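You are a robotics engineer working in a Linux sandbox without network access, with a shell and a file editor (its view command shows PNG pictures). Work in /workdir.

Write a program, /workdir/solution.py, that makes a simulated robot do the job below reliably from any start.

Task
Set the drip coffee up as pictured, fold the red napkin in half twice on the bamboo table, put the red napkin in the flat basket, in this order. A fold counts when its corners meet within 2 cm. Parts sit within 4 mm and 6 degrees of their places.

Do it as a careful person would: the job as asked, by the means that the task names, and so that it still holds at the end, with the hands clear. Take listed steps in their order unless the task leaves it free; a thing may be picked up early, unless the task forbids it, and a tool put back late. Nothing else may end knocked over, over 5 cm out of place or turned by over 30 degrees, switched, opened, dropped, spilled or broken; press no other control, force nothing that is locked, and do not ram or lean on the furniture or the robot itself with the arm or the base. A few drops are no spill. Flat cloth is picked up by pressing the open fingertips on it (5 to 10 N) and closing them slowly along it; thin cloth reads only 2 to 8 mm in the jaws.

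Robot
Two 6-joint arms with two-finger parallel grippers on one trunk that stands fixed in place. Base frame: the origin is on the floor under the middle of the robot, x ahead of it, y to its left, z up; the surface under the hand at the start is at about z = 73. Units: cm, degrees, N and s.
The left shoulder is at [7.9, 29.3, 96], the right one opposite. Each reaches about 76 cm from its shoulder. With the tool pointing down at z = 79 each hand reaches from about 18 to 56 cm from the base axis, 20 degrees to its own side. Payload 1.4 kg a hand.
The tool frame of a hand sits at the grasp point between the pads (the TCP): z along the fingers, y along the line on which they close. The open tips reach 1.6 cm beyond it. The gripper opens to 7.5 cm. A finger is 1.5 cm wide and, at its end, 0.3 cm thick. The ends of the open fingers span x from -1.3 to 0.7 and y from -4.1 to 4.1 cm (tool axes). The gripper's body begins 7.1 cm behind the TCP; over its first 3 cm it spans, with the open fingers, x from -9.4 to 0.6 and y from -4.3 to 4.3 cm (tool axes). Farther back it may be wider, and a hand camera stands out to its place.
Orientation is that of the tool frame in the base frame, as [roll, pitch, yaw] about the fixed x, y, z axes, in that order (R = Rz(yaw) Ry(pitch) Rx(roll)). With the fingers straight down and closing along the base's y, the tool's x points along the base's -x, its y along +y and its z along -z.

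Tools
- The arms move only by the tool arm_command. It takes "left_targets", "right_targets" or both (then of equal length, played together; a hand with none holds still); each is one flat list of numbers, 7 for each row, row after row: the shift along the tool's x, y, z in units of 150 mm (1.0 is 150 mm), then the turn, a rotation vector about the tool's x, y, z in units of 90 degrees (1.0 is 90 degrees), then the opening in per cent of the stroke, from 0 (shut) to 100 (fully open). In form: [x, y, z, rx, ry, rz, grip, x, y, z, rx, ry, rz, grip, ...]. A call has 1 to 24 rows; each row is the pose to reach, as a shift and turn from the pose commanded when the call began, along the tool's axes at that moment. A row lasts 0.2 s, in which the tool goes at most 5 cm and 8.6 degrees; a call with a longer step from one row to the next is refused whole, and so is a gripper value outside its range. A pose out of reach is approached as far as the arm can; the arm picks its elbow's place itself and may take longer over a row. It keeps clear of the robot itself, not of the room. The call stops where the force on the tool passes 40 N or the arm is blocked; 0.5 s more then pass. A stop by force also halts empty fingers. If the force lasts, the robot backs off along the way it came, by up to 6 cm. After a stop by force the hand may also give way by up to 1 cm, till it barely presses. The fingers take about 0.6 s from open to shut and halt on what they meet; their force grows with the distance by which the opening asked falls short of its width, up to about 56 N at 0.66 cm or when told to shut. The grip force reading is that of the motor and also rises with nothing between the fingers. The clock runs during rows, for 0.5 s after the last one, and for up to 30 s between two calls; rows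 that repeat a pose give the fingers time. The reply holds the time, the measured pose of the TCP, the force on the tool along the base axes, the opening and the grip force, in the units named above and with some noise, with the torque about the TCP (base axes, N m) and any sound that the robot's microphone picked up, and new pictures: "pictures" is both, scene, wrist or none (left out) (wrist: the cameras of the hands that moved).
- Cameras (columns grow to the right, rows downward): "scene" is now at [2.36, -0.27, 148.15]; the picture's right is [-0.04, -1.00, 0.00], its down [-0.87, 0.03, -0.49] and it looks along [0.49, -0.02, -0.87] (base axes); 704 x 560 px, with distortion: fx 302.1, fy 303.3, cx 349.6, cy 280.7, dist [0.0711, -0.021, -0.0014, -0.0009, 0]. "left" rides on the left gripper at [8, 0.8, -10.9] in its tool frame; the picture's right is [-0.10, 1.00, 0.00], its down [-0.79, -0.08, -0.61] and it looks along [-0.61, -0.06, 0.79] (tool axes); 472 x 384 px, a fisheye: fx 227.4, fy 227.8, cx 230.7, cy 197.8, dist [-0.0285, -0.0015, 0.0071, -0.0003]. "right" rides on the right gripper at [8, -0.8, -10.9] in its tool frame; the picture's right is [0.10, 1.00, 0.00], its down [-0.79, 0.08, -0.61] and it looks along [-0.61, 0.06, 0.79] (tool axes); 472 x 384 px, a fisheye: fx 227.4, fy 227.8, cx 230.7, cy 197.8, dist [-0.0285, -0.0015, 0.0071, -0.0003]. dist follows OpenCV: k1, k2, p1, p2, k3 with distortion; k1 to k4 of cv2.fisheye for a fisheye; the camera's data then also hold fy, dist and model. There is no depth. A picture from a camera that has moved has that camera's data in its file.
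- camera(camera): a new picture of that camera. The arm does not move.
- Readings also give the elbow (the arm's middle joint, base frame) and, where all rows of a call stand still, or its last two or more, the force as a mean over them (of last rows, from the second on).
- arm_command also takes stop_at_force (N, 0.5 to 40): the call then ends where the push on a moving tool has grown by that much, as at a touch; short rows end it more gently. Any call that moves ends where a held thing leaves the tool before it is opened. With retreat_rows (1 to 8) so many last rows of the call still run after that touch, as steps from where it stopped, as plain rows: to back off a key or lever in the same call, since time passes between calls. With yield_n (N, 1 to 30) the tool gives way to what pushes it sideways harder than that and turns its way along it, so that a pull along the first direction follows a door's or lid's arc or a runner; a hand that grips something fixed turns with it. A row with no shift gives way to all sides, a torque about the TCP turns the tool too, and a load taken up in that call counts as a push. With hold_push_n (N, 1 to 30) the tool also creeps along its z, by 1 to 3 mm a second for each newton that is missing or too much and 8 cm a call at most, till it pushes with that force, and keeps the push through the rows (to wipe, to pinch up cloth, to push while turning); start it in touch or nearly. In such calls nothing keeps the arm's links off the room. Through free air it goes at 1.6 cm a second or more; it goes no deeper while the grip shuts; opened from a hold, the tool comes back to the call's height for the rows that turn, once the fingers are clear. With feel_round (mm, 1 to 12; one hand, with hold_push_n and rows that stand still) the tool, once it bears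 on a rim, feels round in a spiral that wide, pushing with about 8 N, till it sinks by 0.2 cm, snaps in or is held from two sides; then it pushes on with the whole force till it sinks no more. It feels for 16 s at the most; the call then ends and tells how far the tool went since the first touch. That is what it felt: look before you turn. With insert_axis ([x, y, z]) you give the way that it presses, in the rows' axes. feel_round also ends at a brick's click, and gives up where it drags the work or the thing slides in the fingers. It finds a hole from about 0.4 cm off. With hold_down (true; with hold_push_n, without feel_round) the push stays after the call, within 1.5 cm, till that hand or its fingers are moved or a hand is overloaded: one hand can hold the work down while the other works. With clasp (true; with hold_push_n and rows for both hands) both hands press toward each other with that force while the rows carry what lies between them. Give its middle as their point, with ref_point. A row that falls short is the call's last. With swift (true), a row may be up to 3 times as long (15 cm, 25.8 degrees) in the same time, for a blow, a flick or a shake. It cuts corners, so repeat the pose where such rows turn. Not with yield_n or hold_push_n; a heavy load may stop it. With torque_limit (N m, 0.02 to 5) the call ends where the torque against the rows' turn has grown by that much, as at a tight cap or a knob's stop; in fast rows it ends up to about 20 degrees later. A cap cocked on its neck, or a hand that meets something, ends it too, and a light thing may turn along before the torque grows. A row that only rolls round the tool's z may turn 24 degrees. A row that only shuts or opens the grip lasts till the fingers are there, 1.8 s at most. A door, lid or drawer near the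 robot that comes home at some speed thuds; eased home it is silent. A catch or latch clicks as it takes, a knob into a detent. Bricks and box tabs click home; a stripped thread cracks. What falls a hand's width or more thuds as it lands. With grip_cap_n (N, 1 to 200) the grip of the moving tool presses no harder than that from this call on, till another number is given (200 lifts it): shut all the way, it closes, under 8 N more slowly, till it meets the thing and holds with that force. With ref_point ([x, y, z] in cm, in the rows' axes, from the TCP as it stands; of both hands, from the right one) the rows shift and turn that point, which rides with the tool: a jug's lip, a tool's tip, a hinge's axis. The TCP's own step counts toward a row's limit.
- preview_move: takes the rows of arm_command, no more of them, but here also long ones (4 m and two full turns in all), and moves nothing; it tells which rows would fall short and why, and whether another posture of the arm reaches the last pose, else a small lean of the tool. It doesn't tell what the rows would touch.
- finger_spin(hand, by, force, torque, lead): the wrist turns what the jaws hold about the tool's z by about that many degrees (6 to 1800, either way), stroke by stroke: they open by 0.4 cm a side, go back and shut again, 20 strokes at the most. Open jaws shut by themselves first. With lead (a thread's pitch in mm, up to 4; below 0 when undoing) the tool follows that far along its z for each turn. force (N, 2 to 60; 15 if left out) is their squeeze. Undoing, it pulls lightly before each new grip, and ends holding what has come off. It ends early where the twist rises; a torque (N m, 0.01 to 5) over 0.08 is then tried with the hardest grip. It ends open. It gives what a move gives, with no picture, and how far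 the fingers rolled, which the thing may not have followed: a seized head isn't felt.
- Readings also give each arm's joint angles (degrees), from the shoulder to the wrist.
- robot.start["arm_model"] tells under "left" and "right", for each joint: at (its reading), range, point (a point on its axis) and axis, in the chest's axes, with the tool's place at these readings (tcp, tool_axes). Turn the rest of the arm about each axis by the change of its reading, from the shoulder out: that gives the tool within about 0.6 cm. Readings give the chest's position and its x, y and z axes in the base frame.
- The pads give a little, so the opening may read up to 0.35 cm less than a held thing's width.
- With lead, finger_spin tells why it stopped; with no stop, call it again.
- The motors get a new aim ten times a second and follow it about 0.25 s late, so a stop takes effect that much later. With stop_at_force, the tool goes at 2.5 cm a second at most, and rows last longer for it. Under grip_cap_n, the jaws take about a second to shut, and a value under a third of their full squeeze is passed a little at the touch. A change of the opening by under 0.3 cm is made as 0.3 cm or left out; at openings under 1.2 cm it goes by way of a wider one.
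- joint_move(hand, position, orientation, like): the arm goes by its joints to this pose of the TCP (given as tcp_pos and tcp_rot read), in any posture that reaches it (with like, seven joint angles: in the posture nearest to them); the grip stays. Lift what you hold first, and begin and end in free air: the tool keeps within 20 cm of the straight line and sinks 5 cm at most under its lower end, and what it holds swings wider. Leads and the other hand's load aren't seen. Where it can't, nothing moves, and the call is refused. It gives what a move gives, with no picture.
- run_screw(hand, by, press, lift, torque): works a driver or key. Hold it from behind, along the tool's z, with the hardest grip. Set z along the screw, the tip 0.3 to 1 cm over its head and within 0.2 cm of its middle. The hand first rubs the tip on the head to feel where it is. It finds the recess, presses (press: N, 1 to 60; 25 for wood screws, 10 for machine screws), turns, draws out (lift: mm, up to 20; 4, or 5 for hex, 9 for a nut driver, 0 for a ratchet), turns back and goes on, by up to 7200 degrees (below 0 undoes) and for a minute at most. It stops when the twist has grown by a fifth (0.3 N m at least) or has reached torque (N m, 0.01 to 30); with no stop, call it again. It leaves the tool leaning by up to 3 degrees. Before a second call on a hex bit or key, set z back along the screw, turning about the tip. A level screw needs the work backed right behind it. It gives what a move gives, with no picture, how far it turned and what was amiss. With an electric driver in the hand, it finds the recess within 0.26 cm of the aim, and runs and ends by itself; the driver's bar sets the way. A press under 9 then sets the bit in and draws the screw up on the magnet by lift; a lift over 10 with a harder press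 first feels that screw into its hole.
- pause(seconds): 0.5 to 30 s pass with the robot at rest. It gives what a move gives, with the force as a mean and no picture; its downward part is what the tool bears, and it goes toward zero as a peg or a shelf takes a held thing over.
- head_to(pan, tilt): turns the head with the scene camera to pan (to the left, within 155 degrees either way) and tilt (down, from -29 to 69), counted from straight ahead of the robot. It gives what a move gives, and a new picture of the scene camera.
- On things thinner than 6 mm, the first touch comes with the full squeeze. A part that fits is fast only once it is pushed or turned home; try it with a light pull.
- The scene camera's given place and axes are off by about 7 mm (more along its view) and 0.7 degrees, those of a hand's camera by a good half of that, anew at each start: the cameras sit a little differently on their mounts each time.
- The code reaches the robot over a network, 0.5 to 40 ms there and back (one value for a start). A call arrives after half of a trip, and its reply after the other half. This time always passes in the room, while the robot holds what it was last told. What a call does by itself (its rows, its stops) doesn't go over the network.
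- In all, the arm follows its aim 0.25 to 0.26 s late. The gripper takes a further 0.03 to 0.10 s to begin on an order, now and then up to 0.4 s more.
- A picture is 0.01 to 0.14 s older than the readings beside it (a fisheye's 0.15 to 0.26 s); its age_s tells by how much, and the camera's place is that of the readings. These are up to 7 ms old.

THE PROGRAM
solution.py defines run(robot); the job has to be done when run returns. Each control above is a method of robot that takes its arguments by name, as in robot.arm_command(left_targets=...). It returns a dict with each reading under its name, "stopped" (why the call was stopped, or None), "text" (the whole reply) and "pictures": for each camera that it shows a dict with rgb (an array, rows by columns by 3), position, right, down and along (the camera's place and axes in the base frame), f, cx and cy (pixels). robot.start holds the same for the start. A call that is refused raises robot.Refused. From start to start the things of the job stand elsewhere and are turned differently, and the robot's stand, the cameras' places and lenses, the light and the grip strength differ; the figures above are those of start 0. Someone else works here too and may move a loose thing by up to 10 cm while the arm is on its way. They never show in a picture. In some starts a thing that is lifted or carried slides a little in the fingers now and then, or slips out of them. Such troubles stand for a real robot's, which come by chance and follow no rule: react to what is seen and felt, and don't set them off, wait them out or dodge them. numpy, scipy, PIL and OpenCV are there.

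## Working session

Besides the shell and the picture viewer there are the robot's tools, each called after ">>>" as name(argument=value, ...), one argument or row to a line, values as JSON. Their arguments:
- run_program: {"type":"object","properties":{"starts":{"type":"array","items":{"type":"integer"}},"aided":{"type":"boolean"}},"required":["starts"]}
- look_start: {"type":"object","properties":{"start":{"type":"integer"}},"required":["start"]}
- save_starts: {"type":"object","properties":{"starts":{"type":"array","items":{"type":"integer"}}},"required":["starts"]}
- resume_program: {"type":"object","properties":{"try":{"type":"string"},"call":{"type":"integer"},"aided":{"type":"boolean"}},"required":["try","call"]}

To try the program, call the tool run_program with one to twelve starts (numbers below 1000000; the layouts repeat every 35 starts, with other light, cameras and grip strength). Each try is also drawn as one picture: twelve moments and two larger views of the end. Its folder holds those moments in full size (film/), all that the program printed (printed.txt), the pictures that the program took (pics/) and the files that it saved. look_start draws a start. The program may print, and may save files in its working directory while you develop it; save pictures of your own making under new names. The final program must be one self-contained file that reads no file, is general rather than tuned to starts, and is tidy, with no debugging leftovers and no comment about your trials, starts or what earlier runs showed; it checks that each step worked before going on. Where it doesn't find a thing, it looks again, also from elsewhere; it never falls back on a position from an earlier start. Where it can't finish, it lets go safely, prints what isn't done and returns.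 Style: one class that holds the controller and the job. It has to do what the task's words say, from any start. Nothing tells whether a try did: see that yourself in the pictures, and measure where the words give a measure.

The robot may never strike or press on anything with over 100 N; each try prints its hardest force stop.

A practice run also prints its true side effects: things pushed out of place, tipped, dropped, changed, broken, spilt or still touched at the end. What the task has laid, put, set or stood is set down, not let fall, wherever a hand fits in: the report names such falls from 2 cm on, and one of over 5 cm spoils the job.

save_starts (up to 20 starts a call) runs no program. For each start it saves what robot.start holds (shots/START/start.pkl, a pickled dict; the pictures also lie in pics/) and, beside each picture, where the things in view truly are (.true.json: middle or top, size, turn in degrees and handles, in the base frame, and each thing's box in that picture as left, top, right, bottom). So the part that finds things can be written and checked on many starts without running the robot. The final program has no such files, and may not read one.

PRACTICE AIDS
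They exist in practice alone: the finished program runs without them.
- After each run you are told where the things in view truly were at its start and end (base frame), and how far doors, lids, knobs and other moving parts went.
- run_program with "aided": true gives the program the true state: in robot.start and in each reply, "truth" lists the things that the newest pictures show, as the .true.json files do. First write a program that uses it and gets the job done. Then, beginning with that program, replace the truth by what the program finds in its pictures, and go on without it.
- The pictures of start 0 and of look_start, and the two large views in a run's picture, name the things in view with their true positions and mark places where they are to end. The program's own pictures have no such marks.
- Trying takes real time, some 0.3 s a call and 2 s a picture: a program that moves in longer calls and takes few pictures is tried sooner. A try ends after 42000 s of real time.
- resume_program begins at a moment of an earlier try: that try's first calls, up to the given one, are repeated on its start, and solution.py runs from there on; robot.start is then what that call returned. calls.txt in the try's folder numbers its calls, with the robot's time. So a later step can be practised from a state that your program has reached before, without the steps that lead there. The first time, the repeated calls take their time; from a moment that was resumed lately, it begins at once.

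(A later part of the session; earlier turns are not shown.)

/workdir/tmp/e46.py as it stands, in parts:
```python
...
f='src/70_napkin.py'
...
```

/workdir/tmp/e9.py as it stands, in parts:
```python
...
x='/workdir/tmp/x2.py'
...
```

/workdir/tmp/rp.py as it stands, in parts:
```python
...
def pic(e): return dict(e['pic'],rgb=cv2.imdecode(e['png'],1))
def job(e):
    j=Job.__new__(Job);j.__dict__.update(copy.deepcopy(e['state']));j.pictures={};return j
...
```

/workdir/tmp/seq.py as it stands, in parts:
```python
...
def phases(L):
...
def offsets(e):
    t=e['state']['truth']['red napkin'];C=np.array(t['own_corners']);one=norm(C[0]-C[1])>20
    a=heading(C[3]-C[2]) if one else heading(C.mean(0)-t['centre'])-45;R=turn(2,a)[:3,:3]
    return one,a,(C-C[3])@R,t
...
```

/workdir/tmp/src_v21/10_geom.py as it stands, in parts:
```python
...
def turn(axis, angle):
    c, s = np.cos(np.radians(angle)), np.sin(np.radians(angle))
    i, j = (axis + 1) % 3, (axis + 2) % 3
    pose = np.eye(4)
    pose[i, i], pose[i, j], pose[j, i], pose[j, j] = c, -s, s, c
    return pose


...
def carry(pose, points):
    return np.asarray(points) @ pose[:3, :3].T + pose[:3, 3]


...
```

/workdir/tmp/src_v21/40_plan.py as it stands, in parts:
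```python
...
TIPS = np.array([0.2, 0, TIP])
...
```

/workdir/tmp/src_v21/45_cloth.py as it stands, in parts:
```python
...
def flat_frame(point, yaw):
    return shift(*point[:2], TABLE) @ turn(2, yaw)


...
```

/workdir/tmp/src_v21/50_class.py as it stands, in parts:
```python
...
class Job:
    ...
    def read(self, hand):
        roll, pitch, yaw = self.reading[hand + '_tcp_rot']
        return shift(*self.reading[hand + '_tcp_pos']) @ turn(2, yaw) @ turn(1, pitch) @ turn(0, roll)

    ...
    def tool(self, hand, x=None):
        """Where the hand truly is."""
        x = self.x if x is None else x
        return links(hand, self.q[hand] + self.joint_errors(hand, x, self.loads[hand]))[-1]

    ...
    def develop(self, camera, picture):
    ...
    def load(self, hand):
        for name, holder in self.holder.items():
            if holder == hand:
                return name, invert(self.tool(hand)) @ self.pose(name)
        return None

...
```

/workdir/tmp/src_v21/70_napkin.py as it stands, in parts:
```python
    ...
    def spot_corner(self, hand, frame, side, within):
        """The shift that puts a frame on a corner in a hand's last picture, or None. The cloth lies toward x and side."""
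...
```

```bash
cd /workdir/tmp; cat > f32.py <<'E'
from seq import *
import re
for d in sorted(glob.glob('/workdir/runs/041_*')):
    o=open(d+'/out.txt').read();T=re.findall(r'@ TEST (\w+)',o);T=[t for t in T if t!='slide']
    if not T: continue
    L=load(d.split('/')[-1]);print(d[-3:],T);n=-1;last=''
    for e in L:
        w=e['where']
        if 'trial' not in w and not(last.endswith('trial>rise')): last=w;continue
        if w.endswith('trial>pinch>travel') : n+=1;tag='before'
        elif w.endswith('pinch>rise'): tag='pinched'
        elif w.endswith('trial>rise'): tag='after'
        else: last=w;continue
        last=w;one,a,C,t=offsets(e);f=lambda v:'%4.1f,%4.1f,%4.1f'%tuple(v)
        if n<len(T): print('   %s %-7s#%d c0 %s | c1 %s | c2 %s MAX %.1f gap %.2f'%(T[n],tag,e['i'],f(C[0]),f(C[1]),f(C[2]),norm(C[:,None]-C,axis=2).max(),e['state']['reading']['left_finger_gap']))
E
python3 f32.py
```

```text
805 ['o', 'c']
   o before #64 c0  0.1,-0.5, 0.0 | c1  1.4,-1.6, 0.8 | c2 -0.3, 0.9, 0.0 MAX 3.2 gap 7.31
   o pinched#69 c0 -0.0,-0.1, 0.6 | c1 -0.2,-0.3, 1.4 | c2  0.2, 0.3, 1.1 MAX 1.4 gap 0.16
   o after  #73 c0 -0.4,-0.0, 0.0 | c1  0.1,-0.7, 0.6 | c2 -0.3, 0.7, 0.4 MAX 1.4 gap 3.96
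   c before #75 c0 -0.4,-0.0, 0.0 | c1  0.1,-0.7, 0.6 | c2 -0.3, 0.7, 0.4 MAX 1.4 gap 7.37
   c pinched#80 c0 -0.1, 0.0, 0.0 | c1  0.4, 0.8, 0.0 | c2 -0.9, 2.3, 0.4 MAX 2.5 gap 0.29
   c after  #84 c0 -0.2,-0.0, 0.1 | c1  0.3, 0.7, 0.1 | c2 -1.4, 2.7, 0.0 MAX 3.0 gap 3.96
806 ['c', 'o']
   c before #75 c0  0.1,-0.1, 0.0 | c1 -0.3, 0.5, 0.1 | c2 -1.6, 1.6, 0.0 MAX 2.4 gap 7.38
   c pinched#80 c0  0.1, 0.2, 0.0 | c1 -0.2, 0.7, 0.0 | c2 -1.8, 2.0, 0.3 MAX 2.7 gap 0.27
   c after  #84 c0  0.0, 0.1, 0.0 | c1 -0.4, 0.3, 0.2 | c2 -2.0, 1.8, 0.0 MAX 2.7 gap 3.98
807 ['s', 'c']
   s before #75 c0  0.1, 0.1, 0.1 | c1  1.3, 0.1, 0.3 | c2  0.5, 0.4, 1.1 MAX 1.3 gap 5.18
   s pinched#80 c0  0.1, 0.1, 0.1 | c1  1.1,-0.1, 0.3 | c2 -0.5, 0.5, 1.2 MAX 1.9 gap 0.24
   s after  #84 c0  0.1, 0.1, 0.1 | c1  1.0,-0.2, 0.3 | c2 -0.4, 0.3, 1.3 MAX 1.8 gap 4.03
   c before #89 c0  0.1, 0.1, 0.1 | c1  1.0,-0.2, 0.3 | c2 -0.3, 0.4, 1.2 MAX 1.7 gap 7.42
808 ['o', 'c']
   o before #66 c0  0.3,-0.4, 0.0 | c1 -0.7,-1.2, 1.8 | c2 -11.6,-3.2, 0.7 MAX 12.2 gap 7.28
   o pinched#71 c0  0.1, 0.1, 0.8 | c1 -1.2,-0.7, 3.1 | c2 -11.2,-2.1, 0.4 MAX 11.6 gap 0.12
   o after  #75 c0  0.1,-0.1, 0.5 | c1 -1.4,-0.1, 1.7 | c2 -12.1,-2.4, 0.4 MAX 12.4 gap 4.03
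   c before #77 c0  0.1,-0.1, 0.5 | c1 -1.4,-0.1, 1.7 | c2 -12.1,-2.4, 0.4 MAX 12.4 gap 7.44
   c pinched#82 c0  0.2,-0.1, 0.1 | c1 -1.7, 0.5, 1.7 | c2 -12.1,-3.6, 0.7 MAX 12.8 gap 0.25
   c after  #86 c0  0.1,-0.0, 0.4 | c1 -1.7, 0.5, 1.6 | c2 -12.5,-2.7, 0.7 MAX 12.9 gap 4.00
811 ['c', 'o']
   c before #69 c0 -0.1, 0.8, 0.0 | c1 -3.1, 1.6, 0.4 | c2 -8.9, 0.4, 1.0 MAX 9.0 gap 7.38
   c pinched#74 c0  0.1, 0.8, 0.0 | c1 -3.0, 2.0, 0.4 | c2 -8.7, 0.5, 1.3 MAX 8.8 gap 0.29
   c after  #78 c0  0.1, 0.8, 0.0 | c1 -2.9, 2.1, 0.4 | c2 -9.1, 0.9, 1.1 MAX 9.2 gap 3.95
   o before #80 c0  0.1, 0.8, 0.0 | c1 -2.9, 2.1, 0.4 | c2 -9.1, 0.9, 1.1 MAX 9.2 gap 7.45
   o pinched#85 c0 -0.5, 1.4, 0.0 | c1 -3.1, 2.5, 0.4 | c2 -9.1, 1.3, 1.0 MAX 9.2 gap 0.00
812 ['s', 'c']
   s before #75 c0 -0.0, 0.8, 0.0 | c1 -0.1,-0.1, 0.4 | c2  0.5,-1.5, 0.3 MAX 2.4 gap 5.18
   s pinched#80 c0 -0.0, 0.8, 0.0 | c1 -0.2,-0.1, 0.2 | c2 -1.3,-0.2, 0.5 MAX 1.7 gap 0.70
   s after  #84 c0 -0.0, 0.7, 0.0 | c1 -0.1,-0.2, 0.2 | c2 -1.2,-0.5, 0.5 MAX 1.7 gap 4.02
   c before #89 c0  0.0, 0.8, 0.0 | c1 -0.1,-0.2, 0.3 | c2 -1.2,-0.3, 1.1 MAX 2.0 gap 7.37
814 ['o', 'c']
   o before #72 c0 -0.4, 0.1, 0.4 | c1  0.1,-1.6, 0.7 | c2 -1.5, 0.9, 0.4 MAX 3.0 gap 7.34
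   o pinched#77 c0 -0.5,-0.6, 1.6 | c1 -0.8,-0.9, 1.0 | c2 -0.2,-0.3, 1.4 MAX 1.8 gap 0.18
   o after  #81 c0 -0.6,-0.2, 1.3 | c1 -0.6,-0.6, 1.1 | c2 -1.2, 0.8, 0.9 MAX 1.7 gap 3.98
   c before #83 c0 -0.6,-0.2, 1.3 | c1 -0.6,-0.6, 1.1 | c2 -1.2, 0.8, 0.9 MAX 1.7 gap 7.40
821 ['c', 'o']
   c before #69 c0 -0.6, 1.1, 0.0 | c1 -0.6,-0.9, 1.8 | c2 -2.0, 1.0, 0.1 MAX 2.9 gap 7.46
   c pinched#74 c0 -0.3, 1.3, 0.0 | c1 -0.5,-0.0, 1.5 | c2 -3.1, 1.7, 0.0 MAX 3.5 gap 0.30
   c after  #78 c0 -0.5, 1.3, 0.0 | c1 -0.7,-0.5, 1.9 | c2 -3.4, 1.5, 0.0 MAX 3.9 gap 4.02
   o before #80 c0 -0.5, 1.3, 0.0 | c1 -0.7,-0.5, 1.9 | c2 -3.4, 1.5, 0.0 MAX 3.9 gap 7.42
   o pinched#85 c0 -0.2,-0.6,-0.2 | c1 -0.8,-1.0, 2.1 | c2 -0.3,-0.4,-0.2 MAX 2.5 gap 0.37
   o after  #89 c0 -0.2,-1.2, 0.2 | c1 -1.3,-1.3, 2.3 | c2 -1.1, 0.0, 0.5 MAX 3.0 gap 4.02
826 ['s', 'c']
   s before #69 c0  0.4,-0.2, 0.0 | c1 -0.5, 1.5, 0.5 | c2 -3.4, 2.6, 0.2 MAX 4.7 gap 5.18
   s pinched#74 c0  0.5,-0.2, 0.0 | c1 -0.6, 1.3, 0.6 | c2 -3.6, 2.2, 0.2 MAX 4.7 gap 0.26
   s after  #78 c0  0.5,-0.2, 0.0 | c1 -0.6, 1.2, 0.6 | c2 -3.4, 2.2, 0.2 MAX 4.5 gap 3.96
   c before #83 c0  0.4,-0.1, 0.0 | c1 -0.7, 1.3, 0.6 | c2 -3.4, 2.3, 0.2 MAX 4.5 gap 7.39
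   c pinched#88 c0  0.4, 0.1, 0.0 | c1 -1.0, 2.0, 0.6 | c2 -4.2, 3.1, 0.1 MAX 5.5 gap 0.30
   c after  #92 c0  0.4,-0.1, 0.0 | c1 -1.0, 1.6, 0.5 | c2 -4.2, 3.2, 0.2 MAX 5.6 gap 3.99
831 ['o', 'c']
   o before #72 c0  0.8,-0.7, 0.0 | c1 -1.5, 0.5, 0.0 | c2  0.2, 1.3, 0.0 MAX 2.6 gap 7.34
   o pinched#77 c0  0.1, 0.1, 0.7 | c1 -0.8,-0.8, 0.1 | c2  0.4, 0.4, 1.2 MAX 2.0 gap 0.18
   o after  #81 c0  0.6,-0.5, 0.4 | c1 -1.4,-0.1,-0.4 | c2  0.0, 0.2, 0.0 MAX 2.2 gap 3.98
   c before #83 c0  0.6,-0.5, 0.4 | c1 -1.4,-0.1,-0.4 | c2  0.0, 0.2, 0.0 MAX 2.2 gap 7.36
834 ['c', 'o']
   c before #75 c0  0.2, 0.3, 0.0 | c1  4.1, 1.1, 0.1 | c2  1.5,-0.8, 0.7 MAX 4.2 gap 7.42
   c pinched#80 c0  0.4, 0.5, 0.0 | c1  4.2, 1.4, 0.3 | c2  2.4, 0.1, 0.5 MAX 4.4 gap 0.31
   c after  #84 c0  0.2, 0.5, 0.0 | c1  3.2, 1.8, 0.3 | c2  1.7, 0.4, 0.3 MAX 3.6 gap 4.01
   o before #86 c0  0.2, 0.5, 0.0 | c1  3.2, 1.8, 0.3 | c2  1.7, 0.4, 0.3 MAX 3.6 gap 7.42
838 ['s', 'c']
   s before #69 c0 -1.7, 2.2, 0.0 | c1 -2.4, 2.2, 0.9 | c2 -14.9,-4.0, 0.6 MAX 15.5 gap 5.22
   s pinched#74 c0 -1.6, 2.1, 0.0 | c1 -2.2, 2.1, 0.9 | c2 -14.4,-3.3, 0.2 MAX 14.8 gap 0.29
   s after  #78 c0 -1.6, 2.1, 0.0 | c1 -2.2, 2.1, 1.0 | c2 -14.6,-3.4, 0.6 MAX 15.0 gap 4.03
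   c before #83 c0 -1.6, 2.2, 0.0 | c1 -2.3, 2.2, 0.9 | c2 -14.8,-3.2, 0.5 MAX 15.1 gap 7.42
```

```bash
cd /workdir/tmp; python3 seq.py 042 F2 sqp sqo SQ SW cap cal END | sed 's/{.*}//' | grep -E "c0|^[0-9]" | cut -c1-110; grep -n "def square_up" -A16 src_v16/70_napkin.py | cut -c1-200
```

```text
840  ['the lid has been moved', 'Done.']
   F2  #185 a 19 c0  0.4,-0.0, 0.0 | c1 -0.1,-0.6, 0.2 | c2 -1.6, 0.0, 0.3 MAX 2.0 xy 2.0
   sqp #191 a 17 c0 -0.4, 1.0, 2.4 | c1 -1.0, 0.1, 1.7 | c2 -0.9, 0.5, 1.8 MAX 2.6 xy 1.1
   sqo #194 a 16 c0  0.2,-1.1, 3.0 | c1 -0.7,-1.1, 2.8 | c2 -0.9,-0.7, 2.1 MAX 3.2 xy 1.4
   SQ  #198 a 16 c0  0.8,-2.1, 1.1 | c1 -1.6,-0.1, 0.2 | c2 -2.4, 0.5,-0.1 MAX 4.3 xy 4.1
   SW  #203 a-114 c0  1.4,-3.0, 0.8 | c1 -1.2,-0.6, 0.4 | c2 -1.7,-0.2, 0.4 MAX 4.2 xy 4.2
   cap #209 a-114 c0  0.1, 0.0, 0.4 | c1 -0.7,-0.7, 0.6 | c2 -0.0, 0.1, 0.5 MAX 1.2 xy 1.1
   cal #213 a-95 c0  0.1, 0.0, 0.3 | c1 -0.6,-0.8, 0.4 | c2  0.0, 0.0, 0.4 MAX 1.1 xy 1.1
   END #216 a-101 c0 -1.0, 0.4, 0.7 | c1 -2.4, 0.5, 1.6 | c2 -1.9, 0.9, 0.8 MAX 2.9 xy 2.5
843  ['Done.']
   F2  #134 a 13 c0 -0.8, 1.3, 0.0 | c1 -0.8, 0.5, 0.2 | c2 -2.1, 0.9, 0.3 MAX 2.4 xy 2.3
   sqp #140 a 15 c0  0.1,-0.0, 0.5 | c1 -0.8,-1.0, 1.1 | c2 -0.5,-0.6, 0.6 MAX 1.7 xy 1.3
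   sqo #143 a 18 c0  1.3,-0.4, 1.1 | c1  0.1,-0.6, 1.9 | c2 -0.1, 0.3, 1.3 MAX 2.0 xy 1.6
   SQ  #147 a 24 c0  1.3, 0.5, 0.0 | c1  1.0,-0.2, 0.4 | c2  0.1, 0.6, 0.3 MAX 1.4 xy 1.4
   SW  #152 a 21 c0  0.8, 0.9, 0.0 | c1  0.6,-0.0, 0.3 | c2 -0.8, 1.0, 0.1 MAX 1.8 xy 1.7
   cap #158 a 22 c0  1.0, 0.8, 0.9 | c1  0.2, 0.0, 0.9 | c2  0.5, 0.5, 1.7 MAX 1.9 xy 1.3
   cal #163 a-91 c0  0.8, 0.8, 1.0 | c1  0.1,-0.1, 0.9 | c2  0.4, 0.4, 1.7 MAX 1.8 xy 1.1
   END #166 a-89 c0  2.0, 1.3, 1.2 | c1  1.1, 0.2, 1.3 | c2  1.2, 1.0, 2.2 MAX 2.7 xy 2.4
846  ['the pot is not between the fingers', 'the pot is not between the fingers', 'the pot is not between the 
   F2  #185 a  3 c0  0.0,-1.2, 0.0 | c1 -2.0, 1.0, 0.0 | c2 -1.8, 1.1, 1.3 MAX 3.2 xy 3.0
   sqp #191 a  3 c0 -0.0,-0.1, 0.9 | c1 -0.5,-0.5, 0.1 | c2 -0.2,-0.2, 2.0 MAX 2.0 xy 0.7
   sqo #194 a  1 c0 -0.8, 0.9, 0.8 | c1 -1.6, 0.7, 0.2 | c2 -0.9, 0.4, 1.1 MAX 1.8 xy 1.7
   SQ  #198 a  4 c0 -0.8, 1.2, 0.3 | c1 -2.2, 1.9, 0.0 | c2 -1.6, 1.7, 0.0 MAX 2.9 xy 2.9
   SW  #203 a-106 c0 -0.8, 1.0, 0.4 | c1 -2.2, 1.9, 0.0 | c2 -1.5, 1.7, 0.0 MAX 2.9 xy 2.9
   cap #209 a-108 c0  0.2, 0.5, 1.6 | c1 -0.3, 0.1, 0.8 | c2  0.3, 0.8, 1.6 MAX 1.8 xy 0.9
   cal #213 a-79 c0  1.5, 0.4, 2.9 | c1  1.0, 0.0, 2.0 | c2  1.5, 0.6, 2.9 MAX 3.3 xy 1.7
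   END #216 a-78 c0  2.3, 0.7, 0.1 | c1  1.7, 0.9, 0.0 | c2  2.8, 0.4, 0.4 MAX 2.8 xy 2.8
849  ['Done.']
   F2  #149 a 15 c0 -1.1, 0.6, 0.1 | c1  0.1,-1.4, 0.4 | c2 -1.6, 0.4, 1.2 MAX 2.7 xy 2.6
   sqp #155 a 16 c0  0.4, 0.9, 1.0 | c1  0.2, 0.4, 1.8 | c2  0.4, 1.1, 1.8 MAX 2.2 xy 1.2
   sqo #158 a 13 c0  0.8, 1.9, 1.4 | c1  1.0, 1.3, 2.4 | c2  0.4, 2.5, 1.9 MAX 3.1 xy 2.5
   SQ  #162 a 13 c0  0.9, 1.5, 0.1 | c1  0.7, 1.6, 0.4 | c2 -0.5, 3.1, 0.4 MAX 3.2 xy 3.1
   SW  #177 a-97 c0  0.4,-0.9, 0.4 | c1  1.0,-4.0, 0.4 | c2  0.8,-4.7, 0.9 MAX 4.9 xy 4.8
   cap #183 a-89 c0  0.5, 0.5, 2.0 | c1 -0.4,-0.5, 0.9 | c2 -0.8,-1.0, 1.5 MAX 2.1 xy 2.0
   cal #187 a-105 c0  0.2, 0.1, 2.1 | c1 -0.3,-0.8, 0.7 | c2 -0.6,-1.5, 1.2 MAX 2.1 xy 1.8
   END #190 a-100 c0  1.8,-0.7, 1.4 | c1  1.2,-2.3, 0.8 | c2  0.9,-2.2, 1.6 MAX 2.8 xy 2.6
852  ['the napkin does not lie in the basket', 'Not done: putting the napkin in the basket']
   F2  #150 a 12 c0  0.5,-0.2, 0.0 | c1 -2.2,-2.4, 0.5 | c2 -0.3,-2.9, 0.4 MAX 3.5 xy 3.5
   sqp #156 a 15 c0 -0.1, 0.5, 1.6 | c1 -2.4,-1.7, 2.5 | c2 -1.8,-1.4, 4.3 MAX 4.9 xy 3.3
   sqo #159 a 12 c0  0.3,-0.3, 1.7 | c1 -2.5,-2.3, 2.1 | c2 -1.1,-1.9, 3.2 MAX 4.0 xy 3.5
   SQ  #163 a 12 c0  0.2, 0.3, 0.5 | c1 -2.9,-1.9, 0.6 | c2 -1.3,-2.0, 0.3 MAX 3.7 xy 3.7
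   SW  #168 a 11 c0  0.1, 0.4, 0.6 | c1 -3.1,-1.7, 0.5 | c2 -1.5,-1.8, 0.4 MAX 3.8 xy 3.8
   cap #174 a 14 c0  0.2, 0.4, 1.3 | c1 -2.8,-1.6, 2.0 | c2 -1.8,-1.5, 3.2 MAX 4.0 xy 3.5
853  ['Done.']
   F2  #145 a 15 c0  0.4, 0.2, 0.0 | c1  0.1,-0.5, 0.2 | c2 -0.4,-0.2, 0.3 MAX 0.9 xy 0.8
   sqp #151 a 15 c0  0.1, 0.7, 1.7 | c1 -0.6, 0.3, 1.7 | c2 -0.5, 0.5, 2.6 MAX 2.7 xy 0.8
   sqo #154 a 11 c0 -0.0, 0.3, 2.5 | c1 -1.5, 0.4, 2.5 | c2 -1.2, 0.4, 2.9 MAX 3.2 xy 1.6
   SQ  #158 a 16 c0 -0.6, 0.9, 0.5 | c1 -2.3, 0.8, 0.3 | c2 -2.5, 1.0, 0.3 MAX 2.7 xy 2.7
   SW  #163 a 15 c0 -0.4, 0.7, 0.3 | c1 -2.1, 0.4, 0.2 | c2 -2.3, 0.7, 0.3 MAX 2.4 xy 2.4
   cap #169 a 14 c0  0.3, 0.5, 1.2 | c1 -0.3,-0.4, 1.8 | c2 -0.6,-0.6, 1.3 MAX 1.9 xy 1.4
   cal #174 a-87 c0  0.4, 0.6, 1.2 | c1 -0.3,-0.3, 2.0 | c2 -0.5,-0.4, 1.4 MAX 2.0 xy 1.3
   END #177 a-90 c0 -1.2, 1.4, 1.2 | c1 -1.8, 0.3, 1.6 | c2 -1.4, 0.1, 1.7 MAX 2.4 xy 1.8
854  ['Done.']
   F2  #142 a 16 c0 -0.4, 0.4, 0.0 | c1 -0.9, 0.4, 0.3 | c2 -2.5, 1.0, 0.4 MAX 2.7 xy 2.7
   sqp #148 a 17 c0 -0.1,-0.4, 0.0 | c1 -0.1,-0.5, 1.2 | c2 -0.2,-0.4, 1.0 MAX 1.3 xy 0.5
   sqo #151 a 20 c0 -0.1, 0.0, 0.0 | c1 -0.0,-0.3, 1.5 | c2 -1.0, 1.0, 1.8 MAX 2.3 xy 1.7
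   SQ  #155 a 20 c0 -0.4, 1.0, 0.2 | c1 -1.0, 0.9, 0.3 | c2 -2.4, 2.2, 0.6 MAX 3.3 xy 3.2
   SW  #160 a-98 c0 -0.4, 1.0, 0.3 | c1 -1.1, 0.8, 0.3 | c2 -2.5, 2.0, 0.5 MAX 3.2 xy 3.2
   cap #166 a-95 c0  0.6, 0.5, 0.3 | c1  0.2, 0.1, 1.2 | c2  0.4, 0.4, 1.9 MAX 2.0 xy 0.8
   cal #170 a-89 c0  0.5, 0.5, 0.3 | c1  0.2,-0.0, 1.2 | c2  0.4, 0.3, 1.8 MAX 1.9 xy 0.7
   END #173 a-86 c0 -0.3, 1.4, 0.0 | c1  0.2, 0.6, 1.1 | c2  0.1, 1.9, 1.8 MAX 2.6 xy 1.9
858  ['the tumbler has been moved', 'Done.']
   F2  #148 a 18 c0  0.3, 0.1, 0.0 | c1 -1.1, 0.2, 1.1 | c2 -13.3,-9.0, 1.6 MAX 16.4 xy 16.3
   sqp #154 a 17 c0  0.2, 0.8, 1.6 | c1 -0.9,-0.0, 2.8 | c2 -11.9,-8.0, 1.3 MAX 15.0 xy 15.0
   sqo #157 a 13 c0  0.1, 0.8, 1.3 | c1 -0.9, 0.5, 2.3 | c2 -13.1,-8.1, 1.6 MAX 15.9 xy 15.9
   SQ  #161 a 12 c0 -0.0, 0.7, 0.3 | c1 -1.1, 0.6, 1.3 | c2 -13.3,-8.2, 1.4 MAX 16.0 xy 16.0
   SW  #166 a-104 c0  0.0, 0.7, 0.3 | c1 -1.0, 0.5, 1.3 | c2 -13.1,-8.6, 1.4 MAX 16.1 xy 16.1
   cap #172 a-106 c0  0.8, 0.5, 0.6 | c1 -0.4,-0.5, 2.7 | c2 -11.5,-7.9, 1.2 MAX 14.9 xy 14.9
   cal #176 a-87 c0  0.8, 0.7, 0.7 | c1 -0.4,-0.5, 2.7 | c2 -12.8,-7.3,-0.5 MAX 15.8 xy 15.8
   END #179 a-93 c0 -0.2, 1.4, 0.5 | c1 -1.5, 1.1, 2.4 | c2 -13.5,-8.0, 1.6 MAX 16.3 xy 16.3
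861  ['Done.']
   F2  #138 a 18 c0  0.0,-0.2, 0.0 | c1 -0.7, 1.1, 0.2 | c2 -0.6,-0.1, 0.3 MAX 1.5 xy 1.5
   sqp #144 a 16 c0 -0.9, 0.7, 0.2 | c1 -0.1, 1.6, 1.7 | c2 -0.5, 1.0, 3.1 MAX 3.3 xy 1.6
   sqo #147 a 18 c0 -1.1, 0.7, 0.3 | c1 -0.5, 1.3, 0.6 | c2 -1.3, 1.2, 2.7 MAX 3.2 xy 1.8
   SQ  #151 a 19 c0 -0.2, 1.5, 0.0 | c1 -1.1, 3.1, 0.0 | c2 -1.3, 2.4, 0.4 MAX 3.3 xy 3.3
   SW  #156 a-106 c0 -0.6, 1.6, 0.2 | c1 -0.9, 2.9, 0.0 | c2 -0.9, 2.3, 0.6 MAX 3.0 xy 3.0
   cap #162 a-107 c0  0.6, 0.6, 1.5 | c1  0.7, 0.8, 0.6 | c2  0.5, 0.6, 1.8 MAX 2.0 xy 1.1
   cal #166 a-86 c0  0.6, 0.6, 1.6 | c1  0.7, 0.9, 0.7 | c2  0.4, 0.5, 1.9 MAX 2.0 xy 1.1
   END #169 a-91 c0 -0.8, 1.3, 0.7 | c1 -1.0, 1.8, 0.3 | c2 -1.0, 1.7, 1.2 MAX 2.3 xy 2.1
864  ['the server is not between the fingers', 'the server is not between the fingers', 'the server is not bet
   F2  #224 a  7 c0  0.1, 0.1, 0.0 | c1 -1.2,-0.9, 0.5 | c2 -1.4,-1.3, 0.5 MAX 2.1 xy 2.1
   sqp #230 a 10 c0 -0.3, 0.1, 0.0 | c1 -0.7,-0.4, 1.3 | c2 -0.9,-0.6, 2.6 MAX 2.8 xy 1.1
   sqo #233 a  8 c0  0.3,-0.3, 0.2 | c1 -1.4,-0.3, 1.2 | c2 -1.2,-0.6, 1.5 MAX 2.0 xy 1.6
   SQ  #237 a  8 c0  0.2, 0.2, 0.6 | c1 -1.7, 0.1, 0.5 | c2 -1.8, 0.1, 0.7 MAX 2.0 xy 2.0
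   SW  #242 a  8 c0  0.2, 0.2, 0.6 | c1 -1.7, 0.1, 0.5 | c2 -1.8,-0.1, 0.7 MAX 2.1 xy 2.1
   cap #248 a  3 c0 -0.5, 0.1, 0.2 | c1 -1.1,-0.5, 1.6 | c2 -1.1,-0.5, 2.3 MAX 2.6 xy 1.3
   cal #253 a-87 c0  0.1, 0.1, 1.5 | c1 -0.4,-0.8, 2.8 | c2 -0.8,-1.1, 3.4 MAX 3.6 xy 1.4
869  ['the phin has been moved', 'Done.']
   F2  #165 a  8 c0  0.9, 0.4, 0.0 | c1  2.6,-0.2, 0.9 | c2  1.8,-1.7, 1.3 MAX 2.8 xy 2.6
   sqp #171 a  7 c0  0.0, 0.9, 0.0 | c1  0.3, 2.0, 0.9 | c2 -0.5, 0.1, 3.2 MAX 3.3 xy 2.1
   sqo #174 a  8 c0  0.8, 1.2, 0.7 | c1  0.1, 2.1, 1.1 | c2 -0.0, 0.5, 4.0 MAX 4.0 xy 2.1
   SQ  #178 a  8 c0  1.0, 2.7, 0.1 | c1 -0.3, 3.7, 0.0 | c2  0.8, 2.5, 0.8 MAX 3.7 xy 3.7
   SW  #183 a  9 c0  0.9, 2.7, 0.1 | c1 -0.0, 3.6,-0.1 | c2  0.9, 2.5, 1.0 MAX 3.7 xy 3.6
   cap #189 a  7 c0  1.4, 2.1, 1.0 | c1  0.9, 1.9, 0.4 | c2  1.2, 1.9, 4.6 MAX 5.1 xy 2.5
   cal #194 a-88 c0  1.2, 2.1, 1.3 | c1  0.7, 1.8, 0.3 | c2  0.8, 1.6, 5.0 MAX 5.3 xy 2.4
   END #197 a-86 c0  2.5, 0.4, 0.0 | c1  1.1, 1.4, 0.0 | c2  2.5, 1.8, 3.4 MAX 4.6 xy 3.1
874  ['Done.']
   F2  #147 a  9 c0  0.9, 0.1, 0.0 | c1  0.9, 0.2, 0.1 | c2  1.7,-1.5, 0.5 MAX 2.3 xy 2.2
   sqp #153 a  7 c0  0.8, 0.8, 1.8 | c1  0.8, 0.6, 2.7 | c2  0.2, 0.1, 3.3 MAX 3.3 xy 1.1
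   sqo #156 a  1 c0  0.4, 1.0, 1.7 | c1  0.0, 1.7, 1.8 | c2 -0.3, 1.1, 2.9 MAX 3.1 xy 1.7
   SQ  #160 a  1 c0  1.0, 0.3, 0.0 | c1  0.7, 1.1, 0.2 | c2  0.3, 0.6, 0.7 MAX 1.3 xy 1.3
   SW  #165 a  1 c0  1.0, 0.4, 0.0 | c1  0.6, 1.2, 0.2 | c2  0.3, 0.6, 0.7 MAX 1.4 xy 1.3
   cap #171 a -2 c0  1.0, 0.9, 1.2 | c1  1.0, 0.9, 1.1 | c2  0.7, 0.7, 2.5 MAX 2.7 xy 1.3
   cal #176 a-77 c0 22.0, 1.7, 3.4 | c1 22.1, 1.9, 3.3 | c2 22.0, 1.9, 4.7 MAX 22.5 xy 22.2
   END #179 a-77 c0 21.9, 1.7, 0.4 | c1 22.0, 1.9, 0.6 | c2 22.5, 1.2, 1.4 MAX 22.6 xy 22.5
308:    def square_up(self):
309-        """Gathers the four corners between the fingers, which centres them on each other, and lays them down again."""
310-        start = self.take_corners('left')
311-        self.lead(trail('left', start, 1.5, V['high3']), trail('left', start, V['fore3'], V['low3']), level=['left'], speed=1.5, look=True)
312-        self.open_toward({'left': np.zeros(3)}, V['open3'])
313-        if V['pat']:
314-            self.rise(['left'], 6)
315-            self.touch(trail('left', start, V['fore3'], 0), np.zeros(3))
316-        self.retire(['left'], 7)
317-
318-    def fold(self):
319-        """Folds the napkin until its outline is that of four layers."""
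320-        for _ in range(3):
321-            length, width = self.find_napkin()
322-            if max(length, width) < 21:
323-                return self.square_up()
324-            if length < 26 or 21 < width < 26:
```

```bash
cd /workdir/tmp; cat f28.py; python3 seq.py 048 opnr opnl pre F2 | sed 's/{.*}//' | grep -E "c0|^[0-9]" | cut -c1-95 | grep -A4 -E "^(1051|1053|1060|1063|1078|1083|846|864)" | grep -v -- --
```

```text
# f28.py run_start...: left-hand zooms through the fold-2 release and comb
from seq import *
ims=[]
for k in sys.argv[1:]:
    L=load(k.replace('_','_start'));E=[e for e in L if 'second_fold' in e['where'] and e['cam']=='left']
    i=max(n for n,e in enumerate(E) if e['where'].endswith('open_toward'))
    for n in (-1,0,1,2,4,5):
        if i+n>=len(E): ims.append(np.zeros((270,300,3),'u1'));continue
        e=E[i+n];im=pic(e)['rgb'][...,::-1];im=cv2.resize(im[50:266,115:355][::-1,::-1],(300,270),interpolation=cv2.INTER_CUBIC)
        im=np.clip(im*1.2,0,255).astype('u1');cv2.putText(im,'%s:%d %s'%(k[4:],e['i'],e['where'][-8:]),(3,14),0,.5,(0,255,255),2);ims.append(im)
cv2.imwrite('a.png',mont(ims,6))
1051  ['Done.']
   opnr#137 a 17 c0  0.5,-1.5, 0.1 | c1 -2.6,-1.0, 3.1 | c2 -2.5, 0.0, 2.3 MAX 4.3 xy 3.4
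   opnl#140 a 14 c0  0.6,-1.3, 0.1 | c1  0.4,-1.1, 0.5 | c2 -2.9,-0.7, 2.7 MAX 4.4 xy 3.5
   pre #143 a 11 c0  0.7,-1.3, 0.0 | c1  0.5,-1.0, 0.1 | c2  0.4, 0.0, 0.3 MAX 1.4 xy 1.4
   F2  #147 a 11 c0  0.7,-1.3, 0.0 | c1  0.6,-1.0, 0.1 | c2  0.7, 0.3, 0.0 MAX 1.5 xy 1.5
1053  ['Done.']
   opnr#137 a 14 c0  0.2,-0.8, 0.1 | c1 -5.1, 0.1, 1.9 | c2 -5.1, 1.3, 1.9 MAX 6.0 xy 5.7
   opnl#140 a 10 c0  0.3,-0.7, 0.1 | c1 -3.5,-0.9, 3.0 | c2 -3.2, 0.8, 2.6 MAX 4.8 xy 3.8
   pre #143 a 10 c0  0.3,-0.6, 0.0 | c1 -2.8,-0.4, 2.6 | c2 -2.8, 0.9, 2.3 MAX 4.1 xy 3.4
   F2  #147 a  8 c0  0.3,-0.1, 0.2 | c1 -1.1, 0.3, 1.3 | c2 -1.5, 1.1, 0.6 MAX 2.3 xy 2.2
1060  ['Done.']
   opnr#141 a 14 c0  0.2,-0.1, 0.1 | c1 -4.5,-0.1, 2.2 | c2 -4.4, 0.9, 2.1 MAX 5.1 xy 4.7
   opnl#144 a  9 c0  0.1, 0.2, 0.0 | c1 -1.7,-0.5, 2.3 | c2 -1.3, 0.5, 2.2 MAX 3.0 xy 1.9
   pre #147 a  8 c0  0.2, 0.2, 0.0 | c1 -1.0,-0.1, 2.0 | c2 -1.0, 0.5, 2.0 MAX 2.4 xy 1.3
   F2  #151 a  5 c0  0.1, 0.3, 0.1 | c1  0.2, 0.2, 0.8 | c2  0.1, 0.4, 0.8 MAX 0.9 xy 0.4
1063  ['the pot slipped out of the fingers', 'Done.']
   opnr#150 a 15 c0  0.6,-0.5, 0.0 | c1 -3.3,-0.2, 3.2 | c2 -3.5,-0.2, 3.4 MAX 5.3 xy 4.1
   opnl#153 a 11 c0  0.6,-0.3, 0.0 | c1 -1.2,-0.8, 3.1 | c2 -3.0,-1.2, 4.2 MAX 5.5 xy 3.6
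   pre #156 a 11 c0  0.6,-0.2, 0.0 | c1  0.2,-0.0, 0.1 | c2 -0.7, 0.8, 0.2 MAX 1.6 xy 1.6
   F2  #160 a  9 c0  0.6,-0.1, 0.0 | c1  0.3, 0.1, 0.1 | c2 -0.7, 1.0, 0.1 MAX 1.8 xy 1.7
1078  ['the phin does not sit in its place', 'the phin does not sit in its place', 'there is no
   opnr#234 a 20 c0  0.3,-0.4, 0.1 | c1 -3.9, 0.6, 2.1 | c2 -3.9, 0.9, 2.3 MAX 4.9 xy 4.4
   opnl#237 a 15 c0  0.3, 0.0, 0.0 | c1 -1.2, 0.1, 2.3 | c2 -1.1, 0.9, 1.7 MAX 2.8 xy 1.7
   pre #240 a 15 c0  0.3, 0.0, 0.0 | c1 -1.1, 0.2, 2.2 | c2 -1.1, 0.9, 1.7 MAX 2.6 xy 1.7
   F2  #244 a 13 c0  0.2, 0.1, 0.1 | c1 -0.1, 0.4, 1.5 | c2 -0.7, 1.1, 0.6 MAX 1.6 xy 1.4
1083  ['the phin slipped out of the fingers', "the fingers did not catch both of the napkin's "
   opnr#204 a 14 c0  0.2,-1.1, 0.1 | c1 -4.2, 0.8, 1.9 | c2 -4.2, 0.6, 2.1 MAX 5.2 xy 4.9
   opnl#207 a  9 c0  0.3,-0.5, 0.0 | c1 -1.8,-0.0, 2.5 | c2 -1.7, 0.6, 2.2 MAX 3.3 xy 2.3
   pre #210 a  9 c0  0.2,-0.3, 0.0 | c1 -1.8, 0.1, 2.4 | c2 -1.7, 0.7, 2.1 MAX 3.2 xy 2.2
   F2  #214 a  7 c0  0.3,-0.3, 0.1 | c1 -0.4, 0.3, 1.2 | c2 -0.8, 0.9, 0.7 MAX 1.7 xy 1.6
846  ['Done.']
   opnr#150 a 15 c0  1.0,-1.3, 0.4 | c1 -3.9, 0.1, 2.4 | c2 -4.2,-1.7, 2.5 MAX 5.6 xy 5.2
   opnl#153 a 15 c0  1.2,-0.8, 0.2 | c1 -3.2, 0.2, 2.4 | c2 -3.8,-1.0, 1.4 MAX 5.1 xy 5.0
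   pre #156 a 13 c0  1.1,-0.5, 0.2 | c1 -1.1, 0.5, 0.3 | c2 -2.3,-0.2, 0.6 MAX 3.5 xy 3.4
   F2  #160 a 14 c0  1.0,-0.4, 0.2 | c1 -1.1, 0.6, 0.3 | c2 -2.0, 0.3, 0.4 MAX 3.1 xy 3.1
864  ['Done.']
   opnr#157 a 15 c0 -0.3, 1.2, 0.1 | c1 -3.1,-1.9, 2.9 | c2 -2.9,-0.4, 2.8 MAX 5.0 xy 4.2
   opnl#160 a 16 c0 -0.3, 1.3, 0.1 | c1 -2.1,-1.6, 2.5 | c2 -3.5,-0.0, 1.6 MAX 4.2 xy 3.5
   pre #163 a 12 c0 -0.4, 1.3, 0.1 | c1 -0.2,-1.2, 1.2 | c2 -0.7,-0.1, 1.8 MAX 2.7 xy 2.5
   F2  #167 a 12 c0 -0.4, 1.4, 0.0 | c1  1.2,-0.7, 0.1 | c2 -0.0, 0.4, 0.8 MAX 2.7 xy 2.7
```

```bash
cd /workdir/tmp; python3 f28.py 048_1053 048_1060 048_1063 048_1078
```

```text
(no output)
```

View /workdir/tmp/a.png

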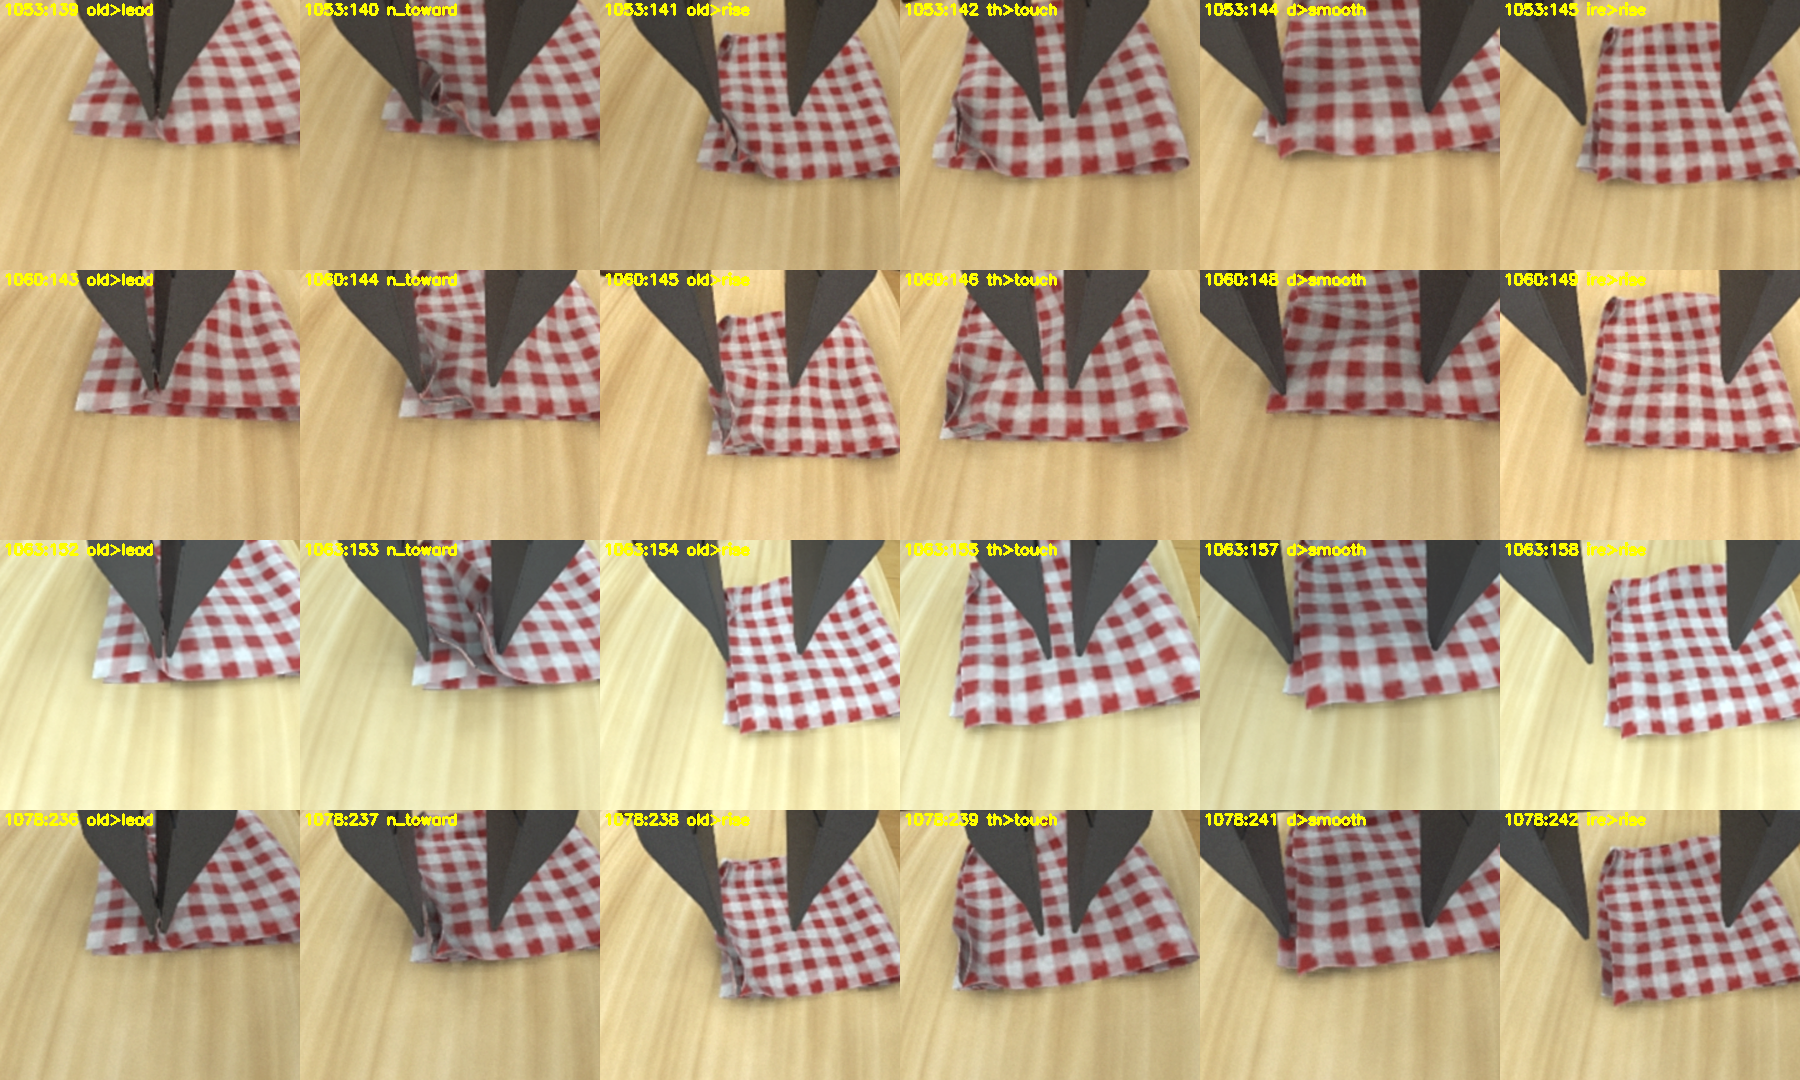

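```bash
cd /workdir/tmp; cat > f33.py <<'E'
# f33.py RUN: fold-2 landing: hand vs seen corner, held spot, result
from seq import *
import re
for run in sys.argv[1:]:
  for d in sorted(glob.glob('/workdir/runs/'+run+'_*')):
    L=load(d.split('/')[-1]);P=phases(L);F=[e for t,e in P if t=='F2' and not offsets(e)[0]]
    if not F: continue
    E=[e for e in L if 'second_fold' in e['where'] and e['cam']=='left'];i=max(n for n,e in enumerate(E) if e['where'].endswith('open_toward'))
    e=E[i-1];j=job(e);j.develop('left',pic(e));t=e['state']['truth']['red napkin'];C=np.array(t['own_corners'])
    pl=[x for t_,x in P if t_=='pinl'][-1];a=offsets(pl)[1];R=turn(2,a)[:3,:3]
    tip=carry(j.tool('left'),TIPS);fr=flat_frame(tip+2.8*R[:,0]+1.0*R[:,1],a+180);s=j.spot_corner('left',fr,1,3)
    seen=None if s is None else fr[:3,3]+s
    pr=[x for x in E if x['where'].endswith('pressed>pressed')][-1];jp=job(pr);Cp=np.array(pr['state']['truth']['red napkin']['own_corners'])
    o=open(d+'/out.txt').read();m=re.findall(r'@ pressed l obs %d miss \[(.*?)\]'%pr['i'],o)
    _,_,Cf,_=offsets(F[-1]);f=lambda v:'%4.1f,%4.1f'%tuple(v[:2])
    print(d[-4:],'tip-seen',f((tip-seen)@R) if seen is not None else '   None  ','seen-c3',f((seen-C[3])@R) if seen is not None else '   None  ','z %.1f'%(tip[2]-73),'gap %.2f'%j.reading['left_finger_gap'],'| c1-tip',f((C[1]-tip)@R),'%.1f'%(C[1,2]-73),'c2-tip',f((C[2]-tip)@R),'%.1f'%(C[2,2]-73),'| pinch tip-c2',f((carry(jp.tool('left'),TIPS)-Cp[2])@R),'s %.1f'%((Cp[1]-Cp[2])@R)[0],'| c0',f(Cf[0]),'c1',f(Cf[1]),'%.1f'%Cf[1,2],'c2',f(Cf[2]),'%.1f'%Cf[2,2])
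E
python3 f33.py 047 048
```

```text
1016 tip-seen -3.3,-1.8 seen-c3  0.7, 0.6 z 1.3 gap 0.23 | c1-tip -1.0,-0.0 3.1 c2-tip -1.0, 1.2 2.8 | pinch tip-c2  1.9,-2.3 s -0.2 | c0 -0.3, 1.4 c1 -0.3,-1.1 0.1 c2 -0.1, 0.4 0.7
1020 tip-seen -3.4,-1.2 seen-c3  0.5,-0.5 z 1.3 gap 0.15 | c1-tip -0.6, 0.8 2.6 c2-tip -0.6,-0.2 2.6 | pinch tip-c2  1.4,-1.8 s 0.7 | c0  0.4,-0.2 c1  0.0,-0.7 0.4 c2 -1.1,-0.8 0.7
1021 tip-seen -4.0,-1.4 seen-c3  1.3,-0.7 z 1.7 gap 0.24 | c1-tip -1.5, 0.6 3.9 c2-tip -1.6, 1.7 2.2 | pinch tip-c2  2.7,-2.1 s 0.2 | c0 -0.0, 1.1 c1  0.3,-0.5 0.5 c2 -2.4, 0.4 0.5
1024 tip-seen -3.0,-1.6 seen-c3  0.4, 2.0 z 1.4 gap 0.23 | c1-tip -0.7,-1.7 2.9 c2-tip -0.7,-0.1 2.4 | pinch tip-c2  1.3,-0.7 s -0.2 | c0 -0.5, 1.5 c1  0.6, 0.5 0.0 c2 -0.7, 1.1 0.7
1031 tip-seen -2.7,-2.4 seen-c3  0.2, 1.5 z 1.3 gap 0.28 | c1-tip -0.5,-0.0 1.4 c2-tip -0.5, 0.2 1.5 | pinch tip-c2  1.6,-0.8 s 0.2 | c0 -0.2, 1.2 c1  1.2,-0.8 1.4 c2  0.3,-0.4 0.9
1032 tip-seen -3.2,-1.9 seen-c3 -0.7, 0.5 z 1.3 gap 0.22 | c1-tip  0.7,-0.5 2.1 c2-tip  0.6, 0.4 1.9 | pinch tip-c2  0.1,-0.6 s -0.1 | c0 -0.5, 1.2 c1  0.4,-1.4 0.9 c2 -0.6,-0.3 0.8
1038 tip-seen -3.0,-1.7 seen-c3 -1.1, 3.2 z 1.4 gap 0.27 | c1-tip -0.6,-0.3 2.2 c2-tip -0.5, 0.2 2.8 | pinch tip-c2  1.1,-1.8 s -0.5 | c0 -1.1, 3.1 c1 -0.8, 2.5 0.9 c2 -3.0, 2.4 0.4
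1040 tip-seen -3.6,-1.2 seen-c3 -0.5, 0.6 z 1.4 gap 0.18 | c1-tip  1.0,-0.6 2.6 c2-tip  0.9,-0.1 1.4 | pinch tip-c2  0.2,-0.5 s 0.7 | c0  0.4,-0.3 c1  0.1,-0.6 0.1 c2 -1.1, 0.5 1.1
1051 tip-seen -2.8,-1.0 seen-c3 -0.0, 1.0 z 1.3 gap 0.17 | c1-tip  0.4,-1.4 2.7 c2-tip  0.5,-0.3 2.0 | pinch tip-c2  0.7,-0.3 s 1.2 | c0  0.7,-1.3 c1  0.6,-1.0 0.1 c2  0.7, 0.3 0.0
1053 tip-seen -4.9, 0.1 seen-c3 -0.9, 0.8 z 1.4 gap 0.22 | c1-tip  0.9,-0.8 1.7 c2-tip  1.0, 0.4 1.8 | pinch tip-c2  0.3,-0.1 s 0.7 | c0  0.3,-0.1 c1 -1.1, 0.3 1.3 c2 -1.5, 1.1 0.6
1060 tip-seen -4.1,-0.7 seen-c3 -1.2, 0.3 z 1.3 gap 0.25 | c1-tip  0.9,-0.0 1.8 c2-tip  0.8, 1.0 1.8 | pinch tip-c2 -0.0,-1.0 s 0.4 | c0  0.1, 0.3 c1  0.2, 0.2 0.8 c2  0.1, 0.4 0.8
1061 tip-seen -3.6,-1.1 seen-c3  0.3, 0.6 z 1.3 gap 0.16 | c1-tip -0.7, 0.3 2.8 c2-tip -0.7, 0.3 2.0 | pinch tip-c2  1.6,-0.9 s 2.8 | c0  2.1,-3.3 c1 -0.2, 1.2 0.0 c2 -2.1, 1.3 0.2
1063 tip-seen -3.6,-0.5 seen-c3  0.1,-0.6 z 1.2 gap 0.21 | c1-tip  0.1, 0.7 2.8 c2-tip -0.1, 0.6 3.0 | pinch tip-c2  0.9,-1.3 s 0.9 | c0  0.6,-0.1 c1  0.3, 0.1 0.1 c2 -0.7, 1.0 0.1
1070 tip-seen -5.3, 1.2 seen-c3  1.7,-2.6 z 1.3 gap 0.20 | c1-tip  5.9,-0.3 0.8 c2-tip  0.8, 0.6 2.2 | pinch tip-c2 -0.1,-1.0 s -0.9 | c0 -0.6,-0.7 c1  2.3,-1.8 0.7 c2  0.2, 1.2 0.1
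1076 tip-seen -2.6,-1.6 seen-c3  0.2, 0.7 z 1.3 gap 0.24 | c1-tip  0.3,-0.1 4.0 c2-tip  0.2, 0.5 1.6 | pinch tip-c2  0.9,-1.0 s 0.7 | c0  0.8,-0.5 c1  2.3,-0.9 0.1 c2  1.5,-0.5 1.2
1078 tip-seen -3.9,-0.5 seen-c3  0.6, 0.1 z 1.1 gap 0.28 | c1-tip -0.5, 0.4 1.7 c2-tip -0.5, 0.7 1.9 | pinch tip-c2  1.3,-0.6 s 0.1 | c0  0.2, 0.1 c1 -0.1, 0.4 1.5 c2 -0.7, 1.1 0.6
1083 tip-seen -4.4,-0.7 seen-c3 -0.8, 0.1 z 1.3 gap 0.34 | c1-tip  0.8, 1.1 1.6 c2-tip  0.9, 0.9 1.7 | pinch tip-c2 -0.1,-1.5 s 0.1 | c0  0.3,-0.3 c1 -0.4, 0.3 1.2 c2 -0.8, 0.9 0.7
t846 tip-seen -5.4, 0.2 seen-c3  1.6,-1.0 z 1.4 gap 0.22 | c1-tip -0.4, 1.6 1.8 c2-tip -0.6,-0.2 1.7 | pinch tip-c2  1.3,-0.8 s 1.3 | c0  1.0,-0.4 c1 -1.1, 0.6 0.3 c2 -2.0, 0.3 0.4
t864 tip-seen -2.5,-1.8 seen-c3  0.2, 1.0 z 1.4 gap 0.19 | c1-tip -0.5,-1.4 2.5 c2-tip -0.5, 0.1 2.5 | pinch tip-c2  1.5,-0.9 s -0.3 | c0 -0.4, 1.4 c1  1.2,-0.7 0.1 c2 -0.0, 0.4 0.8
```

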